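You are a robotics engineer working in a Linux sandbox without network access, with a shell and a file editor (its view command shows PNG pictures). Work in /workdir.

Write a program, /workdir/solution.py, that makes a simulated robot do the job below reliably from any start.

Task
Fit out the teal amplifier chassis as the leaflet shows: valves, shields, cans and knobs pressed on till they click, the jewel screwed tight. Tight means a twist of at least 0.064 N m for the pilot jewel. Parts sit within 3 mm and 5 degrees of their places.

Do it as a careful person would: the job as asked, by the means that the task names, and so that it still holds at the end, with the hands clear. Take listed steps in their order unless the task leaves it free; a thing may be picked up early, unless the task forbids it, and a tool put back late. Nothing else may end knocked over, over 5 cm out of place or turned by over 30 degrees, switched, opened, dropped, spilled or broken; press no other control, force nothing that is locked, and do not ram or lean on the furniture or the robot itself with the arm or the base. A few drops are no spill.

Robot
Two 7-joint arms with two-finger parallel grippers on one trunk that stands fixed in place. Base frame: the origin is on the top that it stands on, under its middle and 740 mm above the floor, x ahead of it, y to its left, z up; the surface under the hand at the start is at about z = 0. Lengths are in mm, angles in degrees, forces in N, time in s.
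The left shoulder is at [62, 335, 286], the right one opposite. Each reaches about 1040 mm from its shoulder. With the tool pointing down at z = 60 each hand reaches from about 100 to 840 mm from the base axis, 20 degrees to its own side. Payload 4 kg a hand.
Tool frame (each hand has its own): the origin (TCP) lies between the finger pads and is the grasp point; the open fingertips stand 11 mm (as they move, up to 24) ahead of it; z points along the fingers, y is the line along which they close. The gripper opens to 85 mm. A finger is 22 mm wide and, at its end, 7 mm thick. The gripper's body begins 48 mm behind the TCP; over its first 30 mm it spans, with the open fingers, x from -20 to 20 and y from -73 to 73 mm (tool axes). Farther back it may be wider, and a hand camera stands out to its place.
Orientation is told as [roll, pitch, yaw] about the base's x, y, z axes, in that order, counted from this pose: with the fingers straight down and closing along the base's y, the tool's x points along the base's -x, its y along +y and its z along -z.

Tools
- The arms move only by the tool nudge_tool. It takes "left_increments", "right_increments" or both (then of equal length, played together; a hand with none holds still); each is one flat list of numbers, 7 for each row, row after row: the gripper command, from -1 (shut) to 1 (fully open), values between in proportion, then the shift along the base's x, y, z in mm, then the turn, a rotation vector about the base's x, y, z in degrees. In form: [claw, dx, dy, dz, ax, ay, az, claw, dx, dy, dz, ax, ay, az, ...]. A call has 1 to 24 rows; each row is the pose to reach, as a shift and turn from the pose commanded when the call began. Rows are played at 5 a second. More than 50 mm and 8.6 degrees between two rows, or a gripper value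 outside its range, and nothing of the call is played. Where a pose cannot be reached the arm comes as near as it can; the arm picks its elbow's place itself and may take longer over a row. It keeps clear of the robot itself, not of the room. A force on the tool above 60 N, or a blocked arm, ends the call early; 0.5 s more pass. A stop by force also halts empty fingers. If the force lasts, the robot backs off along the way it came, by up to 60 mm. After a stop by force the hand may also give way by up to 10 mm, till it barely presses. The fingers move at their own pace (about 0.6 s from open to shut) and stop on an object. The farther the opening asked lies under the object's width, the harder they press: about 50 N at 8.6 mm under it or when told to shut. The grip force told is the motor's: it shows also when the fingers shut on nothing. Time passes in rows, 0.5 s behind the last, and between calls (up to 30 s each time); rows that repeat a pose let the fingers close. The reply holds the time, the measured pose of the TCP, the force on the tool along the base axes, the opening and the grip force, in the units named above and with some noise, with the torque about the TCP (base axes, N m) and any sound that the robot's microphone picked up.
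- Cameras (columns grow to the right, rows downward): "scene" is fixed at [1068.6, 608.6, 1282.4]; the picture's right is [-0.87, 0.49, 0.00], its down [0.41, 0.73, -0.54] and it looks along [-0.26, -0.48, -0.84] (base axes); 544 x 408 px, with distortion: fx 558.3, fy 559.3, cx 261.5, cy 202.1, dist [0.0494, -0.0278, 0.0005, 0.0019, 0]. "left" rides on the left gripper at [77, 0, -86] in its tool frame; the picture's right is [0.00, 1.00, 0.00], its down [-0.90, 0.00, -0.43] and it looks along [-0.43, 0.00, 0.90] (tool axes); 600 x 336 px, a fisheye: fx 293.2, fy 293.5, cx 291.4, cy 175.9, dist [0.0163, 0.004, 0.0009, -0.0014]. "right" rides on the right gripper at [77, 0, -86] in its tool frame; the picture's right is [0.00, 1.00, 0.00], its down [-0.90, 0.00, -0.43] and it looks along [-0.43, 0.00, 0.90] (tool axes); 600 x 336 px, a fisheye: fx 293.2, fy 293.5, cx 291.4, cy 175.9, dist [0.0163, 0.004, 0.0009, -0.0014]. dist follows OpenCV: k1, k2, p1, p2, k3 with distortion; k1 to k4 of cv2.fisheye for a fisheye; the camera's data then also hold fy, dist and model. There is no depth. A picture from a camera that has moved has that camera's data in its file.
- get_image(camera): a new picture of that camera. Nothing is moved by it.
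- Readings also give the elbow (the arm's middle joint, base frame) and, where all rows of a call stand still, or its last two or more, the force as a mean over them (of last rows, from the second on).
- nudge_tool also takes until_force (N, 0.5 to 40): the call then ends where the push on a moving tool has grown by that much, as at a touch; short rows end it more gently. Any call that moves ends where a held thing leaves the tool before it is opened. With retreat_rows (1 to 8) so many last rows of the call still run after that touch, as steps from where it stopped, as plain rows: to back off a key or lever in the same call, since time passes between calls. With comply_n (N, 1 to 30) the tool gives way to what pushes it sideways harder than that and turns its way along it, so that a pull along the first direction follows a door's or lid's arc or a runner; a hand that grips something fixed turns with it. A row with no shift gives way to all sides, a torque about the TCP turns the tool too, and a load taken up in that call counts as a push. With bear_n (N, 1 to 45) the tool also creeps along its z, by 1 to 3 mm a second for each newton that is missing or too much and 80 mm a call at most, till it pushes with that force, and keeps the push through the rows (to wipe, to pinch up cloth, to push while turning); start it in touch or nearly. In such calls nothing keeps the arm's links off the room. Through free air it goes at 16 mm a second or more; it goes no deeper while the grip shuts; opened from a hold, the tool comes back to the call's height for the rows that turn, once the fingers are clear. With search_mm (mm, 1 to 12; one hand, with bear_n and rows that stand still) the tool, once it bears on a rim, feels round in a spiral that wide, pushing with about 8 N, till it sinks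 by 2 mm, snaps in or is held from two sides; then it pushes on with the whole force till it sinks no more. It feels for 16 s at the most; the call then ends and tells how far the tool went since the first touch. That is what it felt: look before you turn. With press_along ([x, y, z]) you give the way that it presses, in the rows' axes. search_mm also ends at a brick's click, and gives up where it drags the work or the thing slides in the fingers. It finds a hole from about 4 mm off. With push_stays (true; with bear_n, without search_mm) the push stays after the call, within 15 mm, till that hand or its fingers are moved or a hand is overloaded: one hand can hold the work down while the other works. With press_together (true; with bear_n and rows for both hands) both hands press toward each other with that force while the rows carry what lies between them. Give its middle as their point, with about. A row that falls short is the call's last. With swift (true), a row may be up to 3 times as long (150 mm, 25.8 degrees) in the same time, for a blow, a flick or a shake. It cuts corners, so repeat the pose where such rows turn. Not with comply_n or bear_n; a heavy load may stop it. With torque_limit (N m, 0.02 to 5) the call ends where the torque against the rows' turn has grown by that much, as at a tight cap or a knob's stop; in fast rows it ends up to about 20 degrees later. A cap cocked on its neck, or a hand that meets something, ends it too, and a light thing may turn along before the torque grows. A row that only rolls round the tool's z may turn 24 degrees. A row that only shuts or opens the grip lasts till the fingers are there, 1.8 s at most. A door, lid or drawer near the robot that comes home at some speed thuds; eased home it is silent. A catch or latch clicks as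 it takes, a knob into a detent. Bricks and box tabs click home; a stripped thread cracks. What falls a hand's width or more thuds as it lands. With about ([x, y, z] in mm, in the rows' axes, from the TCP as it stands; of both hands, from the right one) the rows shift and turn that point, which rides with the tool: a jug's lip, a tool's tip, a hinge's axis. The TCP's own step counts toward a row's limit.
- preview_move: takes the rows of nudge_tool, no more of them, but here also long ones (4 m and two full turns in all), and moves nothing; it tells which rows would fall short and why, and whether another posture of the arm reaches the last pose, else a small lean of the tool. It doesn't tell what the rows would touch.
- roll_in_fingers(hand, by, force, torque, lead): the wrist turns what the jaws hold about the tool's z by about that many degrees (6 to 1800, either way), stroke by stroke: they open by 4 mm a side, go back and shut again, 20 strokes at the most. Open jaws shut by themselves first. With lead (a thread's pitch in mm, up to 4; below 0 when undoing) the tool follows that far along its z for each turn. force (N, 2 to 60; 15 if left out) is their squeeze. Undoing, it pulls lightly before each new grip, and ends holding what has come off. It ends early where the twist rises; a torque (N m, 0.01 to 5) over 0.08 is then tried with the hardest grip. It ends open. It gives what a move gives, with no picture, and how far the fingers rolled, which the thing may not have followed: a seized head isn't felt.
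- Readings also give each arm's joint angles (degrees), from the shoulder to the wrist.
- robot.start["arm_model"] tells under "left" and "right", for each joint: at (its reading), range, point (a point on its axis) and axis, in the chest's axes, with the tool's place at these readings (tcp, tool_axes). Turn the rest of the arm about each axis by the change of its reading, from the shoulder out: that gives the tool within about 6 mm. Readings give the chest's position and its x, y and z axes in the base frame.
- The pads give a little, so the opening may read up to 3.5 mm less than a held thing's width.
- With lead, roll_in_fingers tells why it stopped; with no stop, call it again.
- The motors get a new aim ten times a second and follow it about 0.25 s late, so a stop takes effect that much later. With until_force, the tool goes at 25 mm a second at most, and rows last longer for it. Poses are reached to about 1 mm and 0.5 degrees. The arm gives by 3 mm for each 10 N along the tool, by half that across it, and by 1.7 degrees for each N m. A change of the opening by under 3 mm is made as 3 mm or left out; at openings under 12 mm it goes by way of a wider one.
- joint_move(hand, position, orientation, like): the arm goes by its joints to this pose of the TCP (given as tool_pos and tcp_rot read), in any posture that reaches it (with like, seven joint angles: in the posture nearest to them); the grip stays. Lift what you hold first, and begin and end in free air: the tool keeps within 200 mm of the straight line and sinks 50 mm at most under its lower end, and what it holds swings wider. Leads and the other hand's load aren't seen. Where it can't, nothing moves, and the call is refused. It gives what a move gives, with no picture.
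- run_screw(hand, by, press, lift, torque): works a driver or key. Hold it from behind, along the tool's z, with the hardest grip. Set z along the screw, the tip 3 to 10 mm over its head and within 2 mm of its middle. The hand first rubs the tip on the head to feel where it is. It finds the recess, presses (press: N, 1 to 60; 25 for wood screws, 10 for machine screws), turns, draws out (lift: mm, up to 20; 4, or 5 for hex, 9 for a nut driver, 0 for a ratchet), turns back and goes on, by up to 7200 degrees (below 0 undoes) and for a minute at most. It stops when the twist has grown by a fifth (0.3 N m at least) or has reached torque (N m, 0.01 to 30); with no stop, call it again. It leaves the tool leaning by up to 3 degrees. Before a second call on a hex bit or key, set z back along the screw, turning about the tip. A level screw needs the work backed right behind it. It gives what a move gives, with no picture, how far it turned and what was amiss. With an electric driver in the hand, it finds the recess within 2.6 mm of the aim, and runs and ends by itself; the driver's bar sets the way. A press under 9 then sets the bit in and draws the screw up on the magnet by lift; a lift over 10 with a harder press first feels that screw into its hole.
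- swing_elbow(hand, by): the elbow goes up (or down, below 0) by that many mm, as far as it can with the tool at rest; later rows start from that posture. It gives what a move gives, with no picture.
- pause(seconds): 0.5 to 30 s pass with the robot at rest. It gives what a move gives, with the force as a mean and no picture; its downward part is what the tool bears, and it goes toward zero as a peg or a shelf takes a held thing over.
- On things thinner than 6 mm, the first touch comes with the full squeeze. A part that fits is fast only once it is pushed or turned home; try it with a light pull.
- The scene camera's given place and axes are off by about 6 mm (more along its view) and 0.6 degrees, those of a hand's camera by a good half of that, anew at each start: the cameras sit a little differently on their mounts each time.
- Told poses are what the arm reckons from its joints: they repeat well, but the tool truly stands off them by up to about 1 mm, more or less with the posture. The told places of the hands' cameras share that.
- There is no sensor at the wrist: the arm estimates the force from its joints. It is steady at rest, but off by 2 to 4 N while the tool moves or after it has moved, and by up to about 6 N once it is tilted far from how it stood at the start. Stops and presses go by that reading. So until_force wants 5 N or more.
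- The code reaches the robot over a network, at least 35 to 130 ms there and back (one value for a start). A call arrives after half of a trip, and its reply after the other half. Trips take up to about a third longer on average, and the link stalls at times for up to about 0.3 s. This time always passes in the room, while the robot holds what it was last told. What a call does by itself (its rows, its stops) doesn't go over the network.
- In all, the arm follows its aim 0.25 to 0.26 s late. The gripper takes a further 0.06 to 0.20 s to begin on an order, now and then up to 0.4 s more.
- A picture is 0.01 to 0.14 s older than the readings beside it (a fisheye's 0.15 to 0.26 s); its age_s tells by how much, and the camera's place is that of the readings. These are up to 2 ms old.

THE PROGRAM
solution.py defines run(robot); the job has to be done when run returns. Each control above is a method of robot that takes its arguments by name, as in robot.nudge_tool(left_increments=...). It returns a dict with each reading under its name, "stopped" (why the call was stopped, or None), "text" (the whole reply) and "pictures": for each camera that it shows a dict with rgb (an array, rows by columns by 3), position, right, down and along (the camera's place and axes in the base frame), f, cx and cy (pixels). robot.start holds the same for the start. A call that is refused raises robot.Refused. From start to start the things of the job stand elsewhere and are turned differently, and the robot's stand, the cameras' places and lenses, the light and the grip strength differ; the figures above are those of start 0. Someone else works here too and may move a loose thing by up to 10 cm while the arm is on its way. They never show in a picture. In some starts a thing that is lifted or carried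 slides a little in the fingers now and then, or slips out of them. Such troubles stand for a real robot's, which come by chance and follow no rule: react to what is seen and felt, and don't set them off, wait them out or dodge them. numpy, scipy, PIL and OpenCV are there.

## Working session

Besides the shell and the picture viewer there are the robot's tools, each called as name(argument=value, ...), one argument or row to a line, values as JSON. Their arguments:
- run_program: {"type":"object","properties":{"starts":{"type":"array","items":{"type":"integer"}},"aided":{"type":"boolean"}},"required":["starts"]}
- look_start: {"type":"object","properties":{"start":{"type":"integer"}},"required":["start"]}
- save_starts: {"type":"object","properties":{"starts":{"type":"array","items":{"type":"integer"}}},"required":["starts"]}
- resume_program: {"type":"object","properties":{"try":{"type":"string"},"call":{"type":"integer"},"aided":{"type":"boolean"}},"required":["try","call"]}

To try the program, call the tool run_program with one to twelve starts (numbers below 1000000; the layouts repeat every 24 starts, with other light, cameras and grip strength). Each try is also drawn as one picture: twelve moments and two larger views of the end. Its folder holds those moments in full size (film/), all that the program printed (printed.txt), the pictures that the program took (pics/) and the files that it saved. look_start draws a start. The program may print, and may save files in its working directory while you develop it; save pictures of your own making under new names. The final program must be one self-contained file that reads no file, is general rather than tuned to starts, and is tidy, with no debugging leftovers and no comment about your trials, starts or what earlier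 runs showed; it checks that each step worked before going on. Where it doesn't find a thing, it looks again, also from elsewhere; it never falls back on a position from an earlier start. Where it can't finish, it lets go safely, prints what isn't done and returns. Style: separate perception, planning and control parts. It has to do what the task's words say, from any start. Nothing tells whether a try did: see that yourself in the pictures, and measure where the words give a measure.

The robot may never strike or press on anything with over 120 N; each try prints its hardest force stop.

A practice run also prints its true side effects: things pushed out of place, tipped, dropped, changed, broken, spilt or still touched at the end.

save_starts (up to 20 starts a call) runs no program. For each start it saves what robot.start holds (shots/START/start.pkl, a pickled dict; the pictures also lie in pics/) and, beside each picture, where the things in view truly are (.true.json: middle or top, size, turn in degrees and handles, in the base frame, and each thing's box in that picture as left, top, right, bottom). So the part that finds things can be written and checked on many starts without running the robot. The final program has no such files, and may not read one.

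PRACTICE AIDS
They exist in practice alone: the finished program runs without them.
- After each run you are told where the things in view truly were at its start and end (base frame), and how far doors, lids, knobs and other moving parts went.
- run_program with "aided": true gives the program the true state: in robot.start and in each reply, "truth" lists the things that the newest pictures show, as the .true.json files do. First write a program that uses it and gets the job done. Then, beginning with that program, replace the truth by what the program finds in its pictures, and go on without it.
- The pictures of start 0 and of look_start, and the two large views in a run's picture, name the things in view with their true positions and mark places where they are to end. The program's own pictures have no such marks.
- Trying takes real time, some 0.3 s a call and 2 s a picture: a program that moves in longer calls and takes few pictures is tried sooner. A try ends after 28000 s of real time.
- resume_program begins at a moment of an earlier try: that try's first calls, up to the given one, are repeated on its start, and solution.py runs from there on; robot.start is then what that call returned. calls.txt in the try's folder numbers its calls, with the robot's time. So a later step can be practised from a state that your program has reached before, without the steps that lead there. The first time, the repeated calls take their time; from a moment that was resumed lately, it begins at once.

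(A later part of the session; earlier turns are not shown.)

```bash
cd /workdir; cat src/f_job.py
```

```text
# ======================================================================================
# The job
# ======================================================================================

ABOVE_EVERYTHING = Obstacles([(pose_of((0, 0, 268), np.eye(3)), (2000, 2000, 4))])
SURVEY_DISTANCE, CLOSE_DISTANCE, HAND_DISTANCE = 385.0, 195.0, 140.0
VALVE_NUDGE, VALVE_RUB, LIGHT_DAB, PLUG_DAB, GRIP_PUSH, TIP_PUSH = 4.0, 14.0, 11.0, 16.0, 44.0, 53.0
JEWEL_TORQUE, JEWEL_THREAD = 0.18, 900.0
DAB_ROUNDS, PLUG_DABS, RUBS = 2, 6, 3
MOST_FASTENINGS, MOST_SETBACKS, MOST_MOVES = 2, 10, 30


class Job:
    def __init__(self, robot):
        self.arms = {side: Arm(robot, side) for side in SHOULDERS}
        self.bench = Bench([arm.camera for arm in self.arms.values()])
        self.planner = Planner(self.bench)
        self.inspected, self.surveys, self.counted, self.lost_chassis = [], 0, 0, False
        self.setbacks, self.moves, self.fastenings = collections.Counter(), collections.Counter(), collections.Counter()

    # Getting about and looking

    def travel(self, arm, goal, obstacles):
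        for attempt in range(4):
            arm.raise_elbow()
            if arm.is_tangled or arm.sag > 60 or attempt == 2:
                arm.untangle()
            legs = plan_route(arm.side, arm.pose, goal, arm.twist, arm.spheres, obstacles)
            if legs is None or arm.is_tangled:
                raise Setback("there is no free way")
            arm.follow(legs)
            if arm.held and not arm.is_holding:
                raise Setback("the part slipped out")
            if arm.reply["stopped"] and "left the tool" not in arm.reply["stopped"]:
                self.lost_chassis = True
                raise Setback("the arm touched something on its way")
            if arm.is_at(goal) and not arm.is_tangled:
                return
        raise Setback("the arm fell short")

    def park(self, arm, obstacles):
        outward = np.sign(SHOULDERS[arm.side][1])
        goal = pose_of((480, 560 * outward, 310), turn(UP, 180) @ TOOL_DOWN)
        if not arm.is_at(goal, 30, 180):
            self.travel(arm, goal, obstacles)

    def take_turn(self, side, obstacles):
        """The arm of one side, with the other out of its way."""
        for other in self.arms.values():
            if other.side != side:
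                self.park(other, obstacles)
        return self.arms[side]

    def look(self, arm, wishes, distance, obstacles, spread=False):
        """Views for wishes of (target, direction to see it from, tool pose to stay near or None)."""
        views, used = [], []
        for target, direction, like in wishes:
            like = arm.pose if like is None else like
            plan = plan_look(arm.side, like, target, direction, distance, arm.spheres, obstacles, used if spread else ())
            if plan:
                with contextlib.suppress(Setback):
                    self.travel(arm, plan[0], obstacles)
                    views.append(arm.view(plan[2]))
                    used.append(plan[1])
        return views

    def survey(self):
        """Look over the whole bench from above, each arm taking its own side, and each time from other places."""
        obstacles = ABOVE_EVERYTHING if self.bench.chassis is None else self.bench.obstacles()
        views, straying = [], min(self.surveys, 3) / 3
        for side in SHOULDERS:
            arm, outward = self.take_turn(side, obstacles), np.sign(SHOULDERS[side][1])
            if not arm.held:
                arm.set_opening(FULL_OPENING)
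            across = np.array([60, 240, 420]) * outward
            targets = [np.array([x, y, 0]) for row, x in enumerate((770, 600, 440, 300)) for y in across[::(-1) ** (row + 1)]]
            strays = straying * self.planner.chance.uniform(-1, 1, (len(targets), 3)) * (1 - UP)
            like = pose_of(np.zeros(3), turn(UP, 180) @ TOOL_DOWN)
            wishes = [(target + 50 * stray, unit(UP + 0.4 * stray[[1, 0, 2]]), like) for target, stray in zip(targets, strays)]
            views += self.look(arm, wishes, SURVEY_DISTANCE - 70 * straying, obstacles)
        self.surveys += 1
        if not (self.bench.board is not None or self.bench.locate_furniture(views)) or not self.bench.locate_chassis(views):
            raise Setback("the chassis is not in sight")
        self.bench.check_fitted(views)
        self.bench.update(views)
        self.inspected, self.counted, self.lost_chassis = [], self.bench.part_count, False
        return views

    def circle_chassis(self, side):
        """Close views of the chassis from all round."""
        obstacles = self.bench.obstacles()
        wishes = [(apply(self.bench.chassis, [(x, 10, DECK_TOP)])[0], turn(UP, 2 * yaw) @ unit([0.5, 0, 1]),
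                   pose_of(np.zeros(3), turn(UP, yaw) @ TOOL_DOWN))
                  for x, yaw in zip((-80, 60, -30, 90, -80, 30), range(55, 306, 50))]
        return self.look(self.take_turn(side, obstacles), wishes, CLOSE_DISTANCE, obstacles)

    def get_to_know_bench(self):
        """Survey the bench, learn from the chassis how the cameras sit on the hands, and read the survey anew with that."""
        views = self.survey()
        close_views = self.circle_chassis("right") + self.circle_chassis("left")
        for view in close_views:
            self.bench.track_chassis(view, (14, 7, 3, 1.5))
        self.bench.locate_furniture(views)
        self.bench.loose = []
        self.bench.update(views + close_views)
        self.counted = self.bench.part_count

    def inspect(self, side, part):
        """Look closely at a part from three sides, two of them toward its ends."""
        obstacles = self.bench.obstacles()
        arm = self.take_turn(side, obstacles)
        level = frame_along(part.axis)[:, 1]
        lengthwise = np.cross(level, UP)
        slant = 1.1 if part.kind is SHIELD and part.tilt > 45 else 0.55
        directions = [unit(UP + slant * lengthwise), unit(UP + 0.3 * level), unit(UP - slant * lengthwise)]
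        views = self.look(arm, [(part.centre, direction, None) for direction in directions], CLOSE_DISTANCE, obstacles, True)
        self.inspected += [body for body in self.bench.update(views) if np.linalg.norm(body.centre - part.centre) < 50]
        if part in self.bench.loose:
            self.bench.loose.remove(part)
        if not self.inspected:
            raise Setback("the part is not where it was")

    def look_for(self, kind):
        """Survey the bench, and inspect each part of a kind that shows."""
        self.survey()
        for part in [part for part in self.bench.loose if part.kind is kind]:
            with contextlib.suppress(Setback):
                self.inspect("left" if part.centre[1] > 0 else "right", part)

    # Handling parts

    def check_held(self, arm, distance):
        """Look whether the part still sits in the fingers as it did. Returns the view."""
        view, part = arm.view(distance, with_held=True), arm.held.moved(arm.pose)
        if not arm.is_holding:
            raise Setback("the part slipped out")
        if drop := find_slide(part, view):
            arm.held = Body(part.kind, part.centre - UP * drop, part.axis).moved(np.linalg.inv(arm.pose))
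            raise Setback("the part has slid in the fingers")
        return view

    def let_go(self, arm):
        """Open the fingers and lift them. Returns the part as it was held last."""
        part = arm.held.moved(arm.pose)
        arm.set_opening(widest_opening(part, arm.pose, self.bench.obstacles(), WIDE_MARGIN - 4))
        arm.held = None
        arm.rise(HOVER)
        return part

    def lift(self, arm, height):
        """Lift a part that is on the chassis. One that is caught there is let go."""
        arm.relax()
        level = arm.pose[2, 3] + height
        free = arm.lift_to(level) or arm.pops and arm.lift_to(level)
        if not arm.is_holding:
            raise Setback("the part slipped out")
        if not free:
            self.bench.loose.append(self.let_go(arm))
            raise Setback("the part is caught")
        if arm.pops:
            raise Setback("a part was heard to come off")

    def pick(self, move):
        part, arm = move.part, self.take_turn(move.side, self.bench.obstacles())
        grasp = sidestepped(part, move.grasp, self.bench.obstacles(part))
        arm.set_opening(widest_opening(part, grasp, self.bench.obstacles(part), WIDE_MARGIN + 6))
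        self.travel(arm, shifted(grasp, UP * HOVER), self.bench.obstacles())
        arm.tare()
        seen, explained = fit_body(part, [arm.view(HAND_DISTANCE + HOVER)], (0.5, 0.5, 0.1, 0.3, 0.6))
        self.planner.balked.append(part.centre)
        if explained < 12 or np.linalg.norm(seen.centre - part.centre) > 3.5:
            raise Setback("the part is not where it was")
        if arm.feel_to(grasp) > 3:
            raise Setback("something is in the fingers' way")
        arm.set_opening(0)
        arm.held = centred_in_hand(part, arm.pose)
        if not arm.is_holding:
            raise Setback("the fingers missed the part")
        self.planner.balked.pop()
        self.bench.loose.remove(part)
        self.fastenings.clear()
        if self.bench.is_over_deck(part.centre):
            self.lift(arm, max(HOVER, hover_for(part.kind)))
        else:
            arm.rise(max(HOVER, hover_for(part.kind)))
        return arm

    def hold_over(self, arm, goal, hover):
        """The tool pose that has the held part at a height over a goal, in the goal's attitude."""
        holds = Holds(goal, np.linalg.inv(arm.held.frame)[None], self.bench.obstacles(), hover, (arm.side,), -1.0)
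        if holds.merit[arm.side][0] == -np.inf:
            raise Setback("the part cannot be set down there from this grip")
        return shifted(holds.poses[arm.side][0], UP * hover)

    def bring_over(self, arm, goal, hover):
        """Bring the held part to some height over a goal. Returns the view from there."""
        self.travel(arm, self.hold_over(arm, goal, hover), self.bench.obstacles())
        return self.check_held(arm, HAND_DISTANCE)

    def set_down(self, arm, goal):
        self.bring_over(arm, goal, 25)
        target = tool_for(arm.held, goal, arm.pose)
        arm.follow([glide(arm.pose, shifted(target, UP * 10))])
        arm.feel_to(shifted(target, UP * -26), 1.5)
        self.bench.loose.append(Body(goal.kind, self.let_go(arm).centre, goal.axis, 1.0))

    # Fitting parts

    def refit_chassis(self, view):
        self.lost_chassis = not self.bench.refit_chassis(view)
        if self.lost_chassis:
            raise Setback("the chassis is not where it was")

    def height_over(self, arm, place):
        """How high the held part's foot is over its seat."""
        return arm.foot[2] - self.bench.seat(place).at(0)[2]

    def line_up(self, arm, place):
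        """Bring the held part over its place, looking from high above and from close by. Returns the seated tool pose."""
        hover = hover_for(place.kind)
        high = shifted(self.hold_over(arm, self.bench.seat(place), hover), UP * (100 - hover))
        self.travel(arm, within_reach(arm.side, high, 715), self.bench.obstacles())
        self.refit_chassis(self.check_held(arm, HAND_DISTANCE + 30))
        self.bench.track_chassis(self.bring_over(arm, self.bench.seat(place), hover))
        return tool_for(arm.held, self.bench.seat(place), arm.pose)

    def dab(self, arm, search, seated):
        """Set the held part on its mount at the search's next spot. Whether it has gone in; if not, it is lifted again."""
        place, aim, floor = search.place, self.bench.seat(search.place).centre[:2], seated[2, 3] - 5
        spot = search.next_spot(aim, seated[:2, 1])
        touch = VALVE_RUB if place.kind is SHIELD else Arm.TOUCH
        if arm.feel_to(shifted(seated, (*(spot - aim), search.clearance)), force=touch, keep_aim=True) > 5:
            raise Setback("something is in the part's way")
        if place.kind is SHIELD and np.hypot(*arm.load[:2]) > VALVE_NUDGE:
            search.nudges.append((spot, unit(arm.load[:2])))
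            return False
        arm.push(PLUG_DAB if place.kind.plug else LIGHT_DAB, floor)
        height = self.height_over(arm, place)
        if place.kind.plug and search.is_low(height):
            arm.push(PLUG_DAB + 12, floor)
        elif not (place.kind.plug or search.is_in(height) or "snap" in arm.sounds):
            search.dabs.append((spot, spot, height))
            arm.feel_round(2.5 if place.kind is SHIELD else 4, LIGHT_DAB - 1)
            height = self.height_over(arm, place)
        search.dabs.append((spot, arm.foot[:2], height))
        arm.relax()
        if "snap" in arm.sounds:
            return True
        if height < -4.5:
            raise Setback("the part has come adrift")
        if not search.is_in(height):
            self.lift(arm, search.clearance - height)
        return search.is_in(height)

    def lift_clear(self, arm, place):
        if arm.is_holding and (lacking := hover_for(place.kind) - self.height_over(arm, place)) > 2:
            self.lift(arm, lacking)

    def find_mouth(self, arm, place):
        """Dab the held part on its mount till it sinks in, with a new look after some dabs. Returns the seated tool pose."""
        search = MouthSearch(place)
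        for _ in range(DAB_ROUNDS):
            seated = self.line_up(arm, place)
            arm.tare()
            if any(self.dab(arm, search, seated) for _ in range(PLUG_DABS if place.kind.plug else RUBS)):
                return seated
            self.lift_clear(arm, place)
            self.bench.tracker.loosen(1.5)
        raise Setback("the part did not find the mouth of its mount")

    def insert(self, arm, place):
        """Put the held part into its mount's mouth and press it by the grip. Unless it clicks, it is left standing loose."""
        try:
            seated = self.find_mouth(arm, place)
            if place.kind is not JEWEL:
                arm.push(GRIP_PUSH, seated[2, 3] - 6)
            arm.relax()
            off = arm.foot - self.bench.seat(place).at(0)
            if "snap" not in arm.sounds and max(np.hypot(*off[:2]), off[2]) > 7:
                raise Setback("the part is not in the mouth of its mount")
        except Setback:
            self.lift_clear(arm, place)
            raise
        self.let_go(arm)
        if "snap" in arm.sounds and off[2] < 3.5 and place.kind is not JEWEL:
            self.bench.fitted.append(place)
        else:
            self.bench.loose.append(self.bench.seat(place))

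    def come_over(self, side, pose, opening):
        """Bring an empty hand over a tool pose on the chassis and look. Returns the arm and that pose, corrected."""
        arm, chassis = self.take_turn(side, self.bench.obstacles()), self.bench.chassis
        self.travel(arm, shifted(pose, UP * 22), self.bench.obstacles())
        self.refit_chassis(arm.view(CLOSE_DISTANCE - 30))
        pose = self.bench.chassis @ np.linalg.inv(chassis) @ pose
        arm.follow([glide(arm.pose, shifted(pose, UP * 22))])
        arm.set_opening(opening)
        arm.tare()
        return arm, pose

    def press_top(self, seat, obstacles):
        """Press a part that stands at a seat with the fingertips, till it clicks or is felt to be home already."""
        plan = plan_press(seat, obstacles)
        if plan is None:
            raise Setback("the part's top is out of reach")
        arm, touch = self.come_over(*plan)
        arm.feel_to(shifted(touch, UP * -10), 2)
        arm.push(TIP_PUSH, touch[2, 3] - 9)
        height = arm.pose[2, 3] - touch[2, 3]
        arm.rise(HOVER)
        if not (height < 3 if "snap" in arm.sounds else -7 < height < 1.5):
            raise Setback("the part did not click")

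    def screw_on(self, seat, obstacles):
        """Turn the jewel on, stroke by stroke, till it is found tight twice running, or more often if that is early."""
        plan = plan_strokes(seat, obstacles)
        if plan is None:
            raise Setback("there is no room to turn the jewel")
        side, start, stroke = plan
        arm, start = self.come_over(side, start, JEWEL.width + 10)
        if arm.feel_to(start) > 3:
            raise Setback("something is in the fingers' way")
        turned, tight_strokes = 0, 0
        while tight_strokes < (2 if turned > JEWEL_THREAD else 4):
            if turned > 2500:
                raise Setback("the jewel does not come tight")
            arm.follow([glide(arm.pose, start)])
            angle, tight = arm.roll(stroke, JEWEL_TORQUE)
            if arm.opening < JEWEL.width + 5:
                raise Setback("the jewel is not between the fingers")
            turned, tight_strokes = turned + max(angle, 5), (tight_strokes + 1) * tight
        arm.rise(HOVER)

    def fasten(self, place, part):
        """Make fast a part that stands loose in its place."""
        self.fastenings[place] += 1
        (self.screw_on if place.kind is JEWEL else self.press_top)(self.bench.seat(place), self.bench.obstacles(part))
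        self.bench.loose.remove(part)
        self.bench.fitted.append(place)

    # Setbacks

    def put_down(self, arm):
        """Let go of the held part on whatever is right below it."""
        arm.feel_to(shifted(arm.pose, -UP * arm.pose[2, 3]))
        self.bench.loose.append(self.let_go(arm))

    def put_away(self, arm):
        """Set the held part down at the first place on the board that its grip allows."""
        for stop in self.planner.stops_for(arm.held.moved(arm.pose)):
            try:
                return self.set_down(arm, stop)
            except Setback:
                if self.lost_chassis or not arm.is_holding:
                    raise
        return self.put_down(arm)

    def clear_hand(self, arm):
        """Open and lift an empty hand that is down at the work or has lost its part."""
        if not arm.is_holding and (arm.held or arm.pose[2, 3] < 200):
            arm.set_opening(max(arm.reading("width") + 6, 30))
            arm.held = None
            arm.rise(2 * HOVER)

    def recover(self):
        """After a setback: lift the hands clear, and look for the chassis if it may have moved."""
        self.inspected = []
        for arm in self.arms.values():
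            self.clear_hand(arm)
            if self.lost_chassis and arm.is_holding:
                arm.rise(100)
        if self.lost_chassis:
            self.survey()

    # The leaflet's steps

    def next_place(self):
        """A place of the first step that is not done: one that is begun, else one with few setbacks, far ones first."""
        for arm in self.arms.values():
            while arm.pops:
                self.bench.loosen_near(*arm.pops.pop())
        for step in LEAFLET_STEPS:
            if places := [place for place in step if place not in self.bench.fitted]:
                return min(places, key=lambda place: (self.bench.part_in(place) is None, self.setbacks[place] // 2,
                                                      -round(self.bench.seat(place).centre[0] / 30)))
        return None

    def advance(self, place):
        """Do the next thing toward filling a place: make its part fast, or look for a part, inspect it or move it."""
        for arm in self.arms.values():
            if arm.held:
                return self.put_away(arm)
        if (part := self.bench.part_in(place)) and self.fastenings[place] < MOST_FASTENINGS:
            return self.fasten(place, part)
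        if self.bench.part_count < min(self.counted, PART_COUNT):
            self.survey()
        move = self.planner.next_move(place, 0.4 * self.setbacks[place], self.inspected)
        if move is None:
            self.look_for(place.kind)
            raise Setback("no part is at hand")
        if move.part not in self.inspected:
            return self.inspect(move.side, move.part)
        self.inspected = []
        arm = self.pick(move)
        return self.insert(arm, place) if move.final else self.set_down(arm, move.goal)

    def work(self):
        for _ in range(3):
            with contextlib.suppress(Setback):
                if self.bench.chassis is None:
                    self.get_to_know_bench()
        while self.bench.chassis is not None and (place := self.next_place()):
            self.moves[place] += 1
            if self.setbacks[place] >= MOST_SETBACKS or self.moves[place] > MOST_MOVES:
                break
            try:
                self.advance(place)
                if not self.next_place():
                    self.bench.check_fitted(self.circle_chassis("left" if self.bench.chassis[1, 3] > 0 else "right"))
            except Setback as setback:
                print(f"{place.kind.name}: {setback}")
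                self.setbacks[place] += 1
                with contextlib.suppress(Setback):
                    self.recover()

    def stand_back(self):
        for arm in self.arms.values():
            with contextlib.suppress(Setback):
                if arm.is_holding:
                    self.put_away(arm)
            with contextlib.suppress(Setback):
                if arm.is_holding:
                    self.put_down(arm)
                self.clear_hand(arm)
                self.park(arm, ABOVE_EVERYTHING if self.bench.chassis is None else self.bench.obstacles())


def run(robot):
    job = Job(robot)
    try:
        job.work()
    finally:
        job.stand_back()
    missing = [place.kind.name for step in LEAFLET_STEPS for place in step if place not in job.bench.fitted]
    print("Not fitted: " + ", ".join(missing) if missing else "All parts are fitted.")
```

```bash
cd /workdir; cat src/a_models.py
```

```text
"""Fit out the valve amplifier chassis as its leaflet shows.

The file has five parts: models of the things, perception, planning, control and the job itself.
The table of the segmentation network's weights closes it. Lengths are in mm, angles in degrees,
forces in N. Poses are 4 x 4 matrices in the base frame.
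"""
import base64
import collections
import contextlib
import functools
import itertools
import lzma
from dataclasses import dataclass, field

import cv2
import numpy as np
from scipy.optimize import least_squares
from scipy.spatial.transform import Rotation

# ======================================================================================
# Models
# ======================================================================================

UP = np.array([0.0, 0.0, 1.0])
TOOL_DOWN = np.diag([-1.0, 1.0, -1.0])


def unit(v):
    v = np.asarray(v, float)
    return v / np.maximum(np.linalg.norm(v, axis=-1, keepdims=True), 1e-9)


def dot(a, b):
    return np.sum(a * b, axis=-1)


def angle_between(a, b):
    return np.degrees(np.arccos(np.clip(dot(unit(a), unit(b)), -1, 1)))


def wrap(angle):
    return (angle + 180) % 360 - 180


def heading_of(vector):
    return np.degrees(np.arctan2(vector[..., 1], vector[..., 0]))


def turn(axis, angle):
    """Rotation matrices about an axis; the angle may be an array."""
    vectors = np.asarray(angle, float)[..., None] * unit(axis)
    return Rotation.from_rotvec(vectors.reshape(-1, 3), degrees=True).as_matrix().reshape(vectors.shape + (3,))


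def turn_vector(rotation):
    return Rotation.from_matrix(rotation).as_rotvec(degrees=True)


def pose_of(position, rotation):
    position, rotation = np.asarray(position, float), np.asarray(rotation, float)
    pose = np.zeros(np.broadcast_shapes(position.shape[:-1], rotation.shape[:-2]) + (4, 4))
    pose[..., :3, :3], pose[..., :3, 3], pose[..., 3, 3] = rotation, position, 1
    return pose


def shifted(pose, offset):
    return pose_of(pose[..., :3, 3] + offset, pose[..., :3, :3])


def apply(pose, points):
    return np.asarray(points, float) @ np.swapaxes(pose[..., :3, :3], -1, -2) + pose[..., None, :3, 3]


def frame_along(axis):
    """A rotation whose z is the axis and whose y is level."""
    level = np.cross(UP, axis)
    y = unit(level) if np.linalg.norm(level) > 1e-6 else np.array([0.0, 1.0, 0.0])
    return np.stack([np.cross(y, axis), y, axis], axis=-1)


@dataclass(frozen=True, eq=False)
class Kind:
    """A solid of revolution: convex pieces, each a list of (height over the foot, radius)."""
    name: str
    pieces: tuple
    plug: float = 0.0
    hold: tuple = (0.0, 0.0)
    width: float = 0.0

    @property
    def length(self):
        return self.pieces[-1][-1][0]

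    @property
    def radius(self):
        return max(r for piece in self.pieces for _, r in piece)


RECTIFIER = Kind("rectifier valve", (((0, 9), (11, 9)), ((11, 16.3), (31, 16.3)),
                                     ((31, 15.6), (67, 15.6), (73, 12.5), (77.5, 7), (79, 2))), 11, (11, 68), 32)
POWER_VALVE = Kind("power valve", (((0, 9), (11, 9)), ((11, 18.5), (31, 18.5)),
                                   ((31, 18), (78, 18), (85, 14.5), (91, 8), (93, 2))), 11, (11, 80), 37)
SMALL_VALVE = Kind("small valve", (((0, 5.5), (7, 5.5)), ((7, 9.8), (45, 9.8), (50, 7.5), (53, 3), (55, 0.8))),
                   7, (7, 46), 20)
SHIELD = Kind("valve shield", (((0, 13.4), (62, 13.4)),), 0, (0, 62), 27)
CAN = Kind("capacitor can", (((0, 9), (11, 9)), ((11, 15.7), (59, 15.7))), 11, (11, 59), 31.5)
KNOB = Kind("control knob", (((0, 13.3), (3, 13.3)), ((3, 11.6), (20, 10.8))), 0, (3, 20), 24)
JEWEL = Kind("pilot jewel", (((0, 11), (13, 11)), ((13, 9.6), (17, 9.2), (20.5, 5.5), (22, 1))), 0, (0, 15), 23)
BIG_SOCKET = Kind("big socket", (((0, 16.6),),))
SMALL_SOCKET = Kind("small socket", (((0, 11.3),),))
SHAFT = Kind("shaft", (((0, 6), (3, 6)), ((3, 3), (15, 3))))
STUD = Kind("stud", (((0, 10), (3, 10)), ((3, 4.5), (11, 4.5))))
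BIG_RING = Kind("big holder ring", (((0, 19), (12, 19)),))
SMALL_RING = Kind("small holder ring", (((0, 15.5), (8, 15.5)),))
LEAD_PLUG = Kind("test lead's plug", (((0, 2.5), (15, 5.5)), ((15, 7.3), (49, 7.3)), ((49, 3.2), (79, 3.2))))
PART_KINDS = (RECTIFIER, POWER_VALVE, SMALL_VALVE, SHIELD, CAN, KNOB, JEWEL)
KINDS = PART_KINDS + (BIG_SOCKET, SMALL_SOCKET, SHAFT, STUD, BIG_RING, SMALL_RING, LEAD_PLUG)
MOUNT_FOOT = {BIG_SOCKET: 69.0, SMALL_SOCKET: 65.0, SHAFT: 57.0, STUD: 57.0}


@dataclass(eq=False)
class Body:
    """A thing of some kind in its place; the axis runs from its foot to its top."""
    kind: Kind
    centre: np.ndarray
    axis: np.ndarray = field(default_factory=UP.copy)
    sureness: float = 0.0
    evidence: int = 0

    def at(self, height):
        return self.centre + (np.asarray(height, float)[..., None] - self.kind.length / 2) * self.axis

    @property
    def tilt(self):
        return float(angle_between(self.axis, UP))

    @property
    def rests_flat(self):
        return self.tilt < 1.5 or abs(self.tilt - 90) < 1.5 and self.kind.length > 2 * self.kind.radius

    @property
    def frame(self):
        return pose_of(self.centre, frame_along(self.axis))

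    def span(self, direction):
        """The body's extent along its axis or across it, whichever is nearer to a direction."""
        return self.kind.length if abs(self.axis @ direction) > 0.7 else 2 * self.kind.radius

    def overlaps(self, other):
        """Whether two bodies lie so deep in each other that they cannot both be there."""
        own, others = (body.at(np.linspace(0.25, 0.75, 7) * body.kind.length) for body in (self, other))
        return np.linalg.norm(own[:, None] - others, axis=-1).min() < 0.6 * (self.kind.radius + other.kind.radius)

    def moved(self, pose):
        return Body(self.kind, apply(pose, [self.centre])[0], pose[:3, :3] @ self.axis)


def level_pose(x, y, yaw):
    return pose_of(np.stack(np.broadcast_arrays(x, y, 0.0), axis=-1), turn(UP, yaw))


def standing(kind, foot):
    return Body(kind, np.asarray(foot, float) + UP * kind.length / 2)


def lying(kind, point, heading):
    return Body(kind, np.asarray(point, float) + UP * kind.width / 2, turn(UP, heading)[:, 0])


class Obstacles:
    """Boxes, given as (pose, half size), and bodies, with the distance of spheres from them."""

    def __init__(self, boxes=(), bodies=()):
        self.solids = [(pose, np.asarray(half, float)) for pose, half in boxes]
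        for body in bodies:
            for piece in body.kind.pieces:
                low, high = piece[0][0], piece[-1][0]
                self.solids.append((pose_of(body.at((low + high) / 2), frame_along(body.axis)),
                                    np.array([max(r for _, r in piece), (high - low) / 2])))

    def distances(self, centres, radii, enough=15.0):
        """Each sphere's distance from the nearest solid, up to `enough`."""
        points = np.ascontiguousarray(centres.reshape(-1, 3).T, np.float32)
        radii = np.broadcast_to(radii, centres.shape[:-1]).astype(np.float32).ravel()
        result = np.full(len(radii), enough, np.float32)
        low, high = (points - radii).min(axis=1, initial=np.inf), (points + radii).max(axis=1, initial=-np.inf)
        for pose, half in self.solids:
            middle, bound = pose[:3, 3], abs(pose[:3, :3]) @ (half if len(half) == 3 else half[[0, 0, 1]]) + enough
            if np.all(middle + bound > low) and np.all(middle - bound < high):
                near = np.flatnonzero(points[2] - radii < np.float32(middle[2] + bound[2]))
                for k in (0, 1):
                    near = near[abs(points[k, near] - middle[k]) - radii[near] < bound[k]]
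                local = abs(pose[:3, :3].T @ (points[:, near] - middle[:, None]))
                out = (local if len(half) == 3 else np.array([np.hypot(*local[:2]), local[2]])) - half[:, None]
                distance = np.linalg.norm(np.maximum(out, 0), axis=0) + np.minimum(out.max(axis=0), 0)
                result[near] = np.minimum(result[near], distance - radii[near])
        return result.reshape(centres.shape[:-1])

    def gap(self, poses, spheres, enough=15.0):
        """For each pose, the least distance of the spheres (x, y, z, radius) that ride with it."""
        batches = np.array_split(poses.reshape(-1, 4, 4), poses.size // 20000 + 1)
        gaps = [self.distances(apply(batch, spheres[:, :3]), spheres[:, 3], enough).min(axis=-1) for batch in batches]
        return np.concatenate(gaps).reshape(poses.shape[:-2])


BOARD_TOP = 12.0
DECK_TOP = 57.0
# Boxes of the chassis in its own frame, as (middle, half size): the deck and two transformers.
CHASSIS_BOXES = (((0, 0, 34.5), (185, 100, 22.5)), ((-139, 68, 84.5), (32, 23, 27.5)), ((148.5, 68, 84.5), (25, 23, 27.5)))


@dataclass(frozen=True)
class Place:
    """A place on the deck: the part that goes there, the mount that takes it, and the seated foot's height."""
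    kind: Kind
    mount: Kind
    xy: tuple
    seat: float

    @property
    def rim(self):
        """How high over its seat the part stands when it misses the mount's mouth."""
        return MOUNT_FOOT[self.mount] + self.mount.length - self.seat

    @property
    def seated(self):
        return standing(self.kind, (*self.xy, self.seat))


SMALL_XY = ((0, 2), (62, 2), (124, 2))
LEAFLET_STEPS = (
    (Place(RECTIFIER, BIG_SOCKET, (-56, 66), 58),) + tuple(Place(POWER_VALVE, BIG_SOCKET, (x, 66), 58) for x in (12, 80)),
    tuple(Place(SMALL_VALVE, SMALL_SOCKET, xy, 58) for xy in SMALL_XY),
    tuple(Place(SHIELD, SMALL_SOCKET, xy, 57) for xy in SMALL_XY),
    tuple(Place(CAN, BIG_SOCKET, (x, -4), 58) for x in (-140, -72)),
    (Place(JEWEL, STUD, (-140, -66), 59.5),) + tuple(Place(KNOB, SHAFT, (x, -62), 60) for x in (-50, 12, 74, 136)),
)
PART_COUNT = sum(map(len, LEAFLET_STEPS))
MOUNTS = {place.xy: standing(place.mount, (*place.xy, MOUNT_FOOT[place.mount])) for step in LEAFLET_STEPS for place in step}

# The board in its own frame: half its size and the rings that it carries.
BOARD_HALF = (158.0, 380.0, 6.0)
BOARD_RINGS = [standing(BIG_RING if y < 0 or (x, y) == (-115, 260) else SMALL_RING, (x, y, BOARD_TOP))
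               for x in (-115, -40) for y in (-335, -260, 260, 335)]
LEAFLET_HALF, LEAFLET_LEAN = (6.0, 211.0, 148.5), 27.0
# A test lead's cable lies flat on the table, but rises toward each plug within a box of this half size.
LEAD_THICKNESS, LEAD_RISE_HALF = 4.0, (27.0, 8.0, 10.0)

FULL_OPENING = 85.0
PAD_LENGTH = 37.5
PAD_HALF_WIDTH = 11.0
CAMERA_IN_TOOL = pose_of([77, 0, -86], np.array([[0, 1, 0], [-0.9029, 0, -0.4298], [-0.4298, 0, 0.9029]]).T)


def tip_ahead(opening):
    """How far the fingertips stand ahead of the TCP; the fingers swing on 57 mm links."""
    return 24.3 - 57 + np.sqrt(57 ** 2 - (opening / 2 - 5.4) ** 2)
```

```bash
cd /workdir; cat src/e_control.py; cat tmp/t3.py
```

```text
# ======================================================================================
# Control
# ======================================================================================

class Setback(Exception):
    """A step that did not go as planned."""


class Arm:
    """One arm with its gripper and its camera.

    `held` is the part in its fingers, in the tool's frame. `aim` is the commanded pose while the tool
    presses on something; otherwise moves are reckoned from the measured pose. `pops` tells where
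    the hand was when a part was heard to come off its mount.
    """

    TOUCH, CATCH = 8.0, 12.0
    GIVE = 0.3
    SAFE_HEIGHT = 380.0

    def __init__(self, robot, side):
        self.robot, self.side, self.reply = robot, side, robot.start
        self.model, self.camera = robot.start["arm_model"][side], Camera()
        self.opening, self.held, self.aim = FULL_OPENING, None, None
        self.unloaded, self.sounds, self.pops = np.zeros(3), "", []

    def reading(self, name):
        return self.reply[f"{self.side}_{name}"]

    @property
    def pose(self):
        rotation = Rotation.from_euler("xyz", self.reading("tcp_rot"), degrees=True).as_matrix() @ TOOL_DOWN
        return pose_of(self.reading("tool_pos"), rotation)

    @property
    def commanded(self):
        return self.pose if self.aim is None else self.aim

    @property
    def load(self):
        return self.reading("force") - self.unloaded

    @property
    def twist(self):
        """The last joint's angle, counted about the tool's z."""
        return np.sign(np.dot(self.model["axis"][6], self.model["tool_axes"][2])) * self.reading("joint angles")[6]

    @property
    def sag(self):
        """How far the elbow is below its top, where routes are planned to have it."""
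        return Posture(self.side, self.pose).elbow[2] - self.reading("elbow")[2]

    @property
    def is_tangled(self):
        """Whether the shoulder or the wrist is turned inside out."""
        joints = self.reading("joint angles")
        return joints[1] < 0 or joints[5] < 0

    @property
    def spheres(self):
        return hand_spheres(max(self.reading("width"), self.opening), self.held)

    @property
    def foot(self):
        return self.held.moved(self.pose).at(0)

    @property
    def is_holding(self):
        """Whether the fingers are as far apart as the held part needs."""
        if self.held is None:
            return False
        slack = self.reading("width") - self.held.span([0, 1, 0])
        return self.held.kind.width - 2 * self.held.kind.radius - 6 < slack < 3

    def is_at(self, goal, distance=2.0, angle=1.5):
        offset = np.linalg.inv(goal) @ self.pose
        return np.linalg.norm(offset[:3, 3]) < distance and np.linalg.norm(turn_vector(offset[:3, :3])) < angle

    def order(self, control, **arguments):
        before = self.pose
        try:
            self.reply = getattr(self.robot, control)(**arguments)
        except self.robot.Refused as refusal:
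            raise Setback(f"the robot refused: {refusal}") from None
        heard = "".join(line for line in self.reply["text"].splitlines() if line.startswith("heard"))
        self.sounds, self.aim = self.sounds + heard, None
        if "pop" in heard:
            self.pops.append((np.array([before, self.pose]), self.spheres))

    def view(self, distance, with_held=False):
        picture = self.robot.get_image(camera=self.side)["pictures"][self.side]
        return View(picture, self.camera, self.reading("width"), distance, None if with_held else self.held)

    def play(self, poses, keep_aim=False, **options):
        """Play poses as rows. False if the robot stopped before their end."""
        for first in range(0, len(poses), 24):
            chunk, here = np.asarray(poses[first:first + 24]), self.commanded
            rows = np.column_stack([np.full(len(chunk), 2 * self.opening / FULL_OPENING - 1), chunk[:, :3, 3] - here[:3, 3],
                                    turn_vector(chunk[:, :3, :3] @ here[:3, :3].T)])
            self.order("nudge_tool", **{f"{self.side}_increments": rows.ravel().tolist()}, **options)
            if self.reply["stopped"]:
                return False
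            self.aim = chunk[-1] if keep_aim else None
        return True

    def follow(self, legs):
        """Go along the legs of a route, with a short rest at each corner: briskly, but slower when coming down low."""
        poses, was_tangled = [self.pose], self.is_tangled
        for leg in legs:
            sinking = (np.diff(leg[:, 2, 3], prepend=leg[0, 2, 3]) < -5) & (leg[:, 2, 3] < 210)
            for pose in (*leg[sinking | (np.arange(len(leg))[::-1] % 3 == 0)], leg[-1]):
                poses += list(glide(poses[-1], pose, 42, 8))
        done = 1
        while done < len(poses):
            stage = self.before_elbow_sinks(poses[done:done + 24])
            if not self.play(stage) or not self.is_at(stage[-1], 4, 1.3) or self.is_tangled and not was_tangled:
                return
            self.raise_elbow()
            done += len(stage)

    def before_elbow_sinks(self, poses):
        """The poses up to where the elbow would have drifted too low, as the joints take the shortest way."""
        joints, limit = np.array(self.reading("joint angles")), max(self.sag, 0) + 40
        for count, goal in enumerate(poses):
            for _ in range(2):
                pose, axes, points = self.links_at(joints)
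                jacobian = np.vstack([np.radians(np.cross(axes, pose[:3, 3] - points).T), axes.T])
                error = np.append(goal[:3, 3] - pose[:3, 3], turn_vector(goal[:3, :3] @ pose[:3, :3].T))
                joints = joints + np.linalg.pinv(jacobian) @ error
            if count > 2 and Posture(self.side, goal).elbow[2] - points[3, 2] > limit:
                return poses[:count]
        return poses

    def raise_elbow(self):
        if self.sag > 15 and not self.is_tangled:
            with contextlib.suppress(Setback):
                self.order("swing_elbow", hand=self.side, by=float(self.sag))

    def links_at(self, joints):
        """For some joint angles: the tool's pose, the joints' axes and a point on each."""
        points, axes = np.array(self.model["point"]), np.array(self.model["axis"])
        rotations = turn(axes, joints - self.model["at"])
        chest = pose_of(self.reply["chest position"], np.transpose(self.reply["chest axes"]))
        steps = pose_of(points - dot(rotations, points[:, None]), rotations)
        links = np.array(list(itertools.accumulate(steps, np.matmul, initial=chest))[1:])
        return (links[-1] @ pose_of(self.model["tcp"], np.transpose(self.model["tool_axes"])),
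                dot(links[:, :3, :3], axes[:, None]), apply(links, points[:, None])[:, 0])

    def move_joints(self, pose, joints):
        orientation = Rotation.from_matrix(pose[:3, :3] @ TOOL_DOWN).as_euler("xyz", degrees=True)
        with contextlib.suppress(Setback):
            self.order("joint_move", hand=self.side, position=pose[:3, 3].tolist(), orientation=orientation.tolist(),
                       like=np.asarray(joints).tolist())

    def untangle(self):
        """Raise the arm, and there turn it, by short moves of its joints, into the posture that routes are planned for."""
        self.rise(max(self.SAFE_HEIGHT - self.pose[2, 3], 0))
        present = np.array(self.reading("joint angles"))
        raised = np.array([0, 18, 0, 80, 0, 35, 0])
        for start, goal in itertools.pairwise((present, raised + present * (raised == 0), raised)):
            for joints in np.linspace(start, goal, int(abs(goal - start).max() / 30) + 2)[1:]:
                self.move_joints(self.links_at(joints)[0], joints)

    def relax(self):
        """Take any push off the tool."""
        if not self.is_at(self.commanded, 1.2, 180):
            self.play([*glide(self.commanded, self.pose, 20), self.pose], keep_aim=True)

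    def rise(self, height):
        self.relax()
        self.follow([within_reach(self.side, glide(self.pose, shifted(self.pose, UP * height), 6))])

    def lift_to(self, level):
        """Lift the relaxed tool straight up to a level, gently at first. False if what it holds is caught."""
        root = np.sqrt(max(level - self.commanded[2, 3], 1))
        rises = np.linspace(0, root, 1 + int(2.5 * root))[1:] ** 2
        poses = within_reach(self.side, shifted(self.commanded, UP * rises[:, None]))
        return self.play(poses, keep_aim=True, until_force=min(self.CATCH + max(self.load[2], 0), 40))

    def feel_to(self, goal, step=4.0, force=TOUCH, **options):
        """Go straight to a pose but stop at a touch. Returns how far short of it the tool is."""
        self.play(glide(self.commanded, goal, step), until_force=force, **options)
        return np.linalg.norm(self.pose[:3, 3] - goal[:3, 3])

    def set_opening(self, opening):
        self.relax()
        self.opening = float(min(opening, FULL_OPENING))
        self.play([self.commanded] * 2)

    def tare(self):
        """Take the present force as that of the free tool, and forget what was heard."""
        self.unloaded, self.sounds = np.array(self.reading("force")), ""

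    def push(self, force, floor):
        """Push down, giving way to the sides, till something snaps in, the force is reached or the TCP is down at a height."""
        for _ in range(25):
            load = self.load
            if "snap" in self.sounds or load[2] > force - 2 or self.pose[2, 3] < floor:
                break
            sideways = unit(load * (1 - UP)) * max(np.hypot(*load[:2]) - 2.5, 0)
            step = self.GIVE * (0.8 * sideways - np.clip(force - load[2] + 2, 7, 14) * UP)
            if not self.play([shifted(self.commanded, step * share) for share in (0.5, 1, 1)], keep_aim=True):
                break

    def feel_round(self, radius, force):
        """Rub the held part on what it touches, in a spiral, till it sinks in. The tool ends relaxed, even if it doesn't."""
        self.play([self.commanded] * 5, bear_n=force, search_mm=radius, press_along=[0, 0, -1])
        if "now the measured one" not in str(self.reply["stopped"]):
            self.move_joints(self.pose, self.reading("joint angles"))

    def roll(self, angle, torque):
        """Screw what stands between the fingers. Returns the angle turned and whether the twist has risen to the torque."""
        self.order("roll_in_fingers", hand=self.side, by=float(angle), force=15, torque=torque, lead=1)
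        self.opening, why = self.reading("width"), self.reply["stopped"]
        if why and "torque asked" not in why:
            raise Setback(f"the screwing stopped: {why}")
        return self.reply["fingers rolled"], bool(why)
import sys;sys.path.insert(0,'/workdir/dev')
from label import *
np.set_printoptions(suppress=True,precision=1,linewidth=180)
S=pickle.load(open('/workdir/tmp/scenes.pkl','rb'));L=pickle.load(open('/workdir/tmp/leaflet.pkl','rb'));MS=pickle.load(open('/workdir/tmp/matshift.pkl','rb'))
runs={num(r):r for r in glob.glob('/workdir/runs/01[0-2]_*')}
def bench_of(n):
    b=Bench([]);b.chassis=pickle.load(open(runs[n]+'/cal.pkl','rb'))['chassis'];mat=np.add((640,10),MS[n]);b.board=level_pose(*mat,0)
    b.scenery=[(level_pose(*L[n][:3])@pose_of(np.zeros(3),turn([0,1,0],-27))@pose_of(UP*148.5,np.eye(3)),LEAFLET_HALF),(pose_of([285+MS[n][0],-415+MS[n][1],60],np.eye(3)),(125,105,90))]
    b.loose=[Body(BYNAME[k],np.array(p,float),a) for k,p,a,_ in S[n]]+[q for q in fixed_bodies(b.chassis,mat) if q.kind is LEAD_PLUG]
    return b
if __name__=='__main__':
  print([len(grips_of(k)[0]) for k in PART_KINDS])
  for n in map(int,sys.argv[1:]):
    b=bench_of(n);P=Planner(b);t=time.time();out=[]
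    for step in LEAFLET_STEPS:
        for place in step:
            s=place.kind.name.split()[0][:3]+':'
            for it in range(5):
                ms=[m for m in [P.next_move(place,0,[])] if m]
                if not ms:
                    s+='FAIL'+str([(p.centre.round().tolist(),int(p.tilt)) for p in b.loose if p.kind is place.kind]);b.loose.remove([p for p in b.loose if p.kind is place.kind][0]);break
                m=max(ms,key=lambda m:m.merit);b.loose.remove(m.part)
                g=np.linalg.inv(m.part.frame)@m.grasp
                s+=f"{m.side[0]}{int(angle_between(m.grasp[:3,2],-UP)+.5)}/{int(angle_between(g[:3,2],-UP)+.5)}({m.merit:.0f}){'' if m.final else 'U' if m.goal.tilt<1 else 'L'}"
                if m.final: break
                b.loose.append(m.goal)
            b.fitted.append(place);out.append(s)
    print(n,int(time.time()-t),' '.join(out),flush=True)
```

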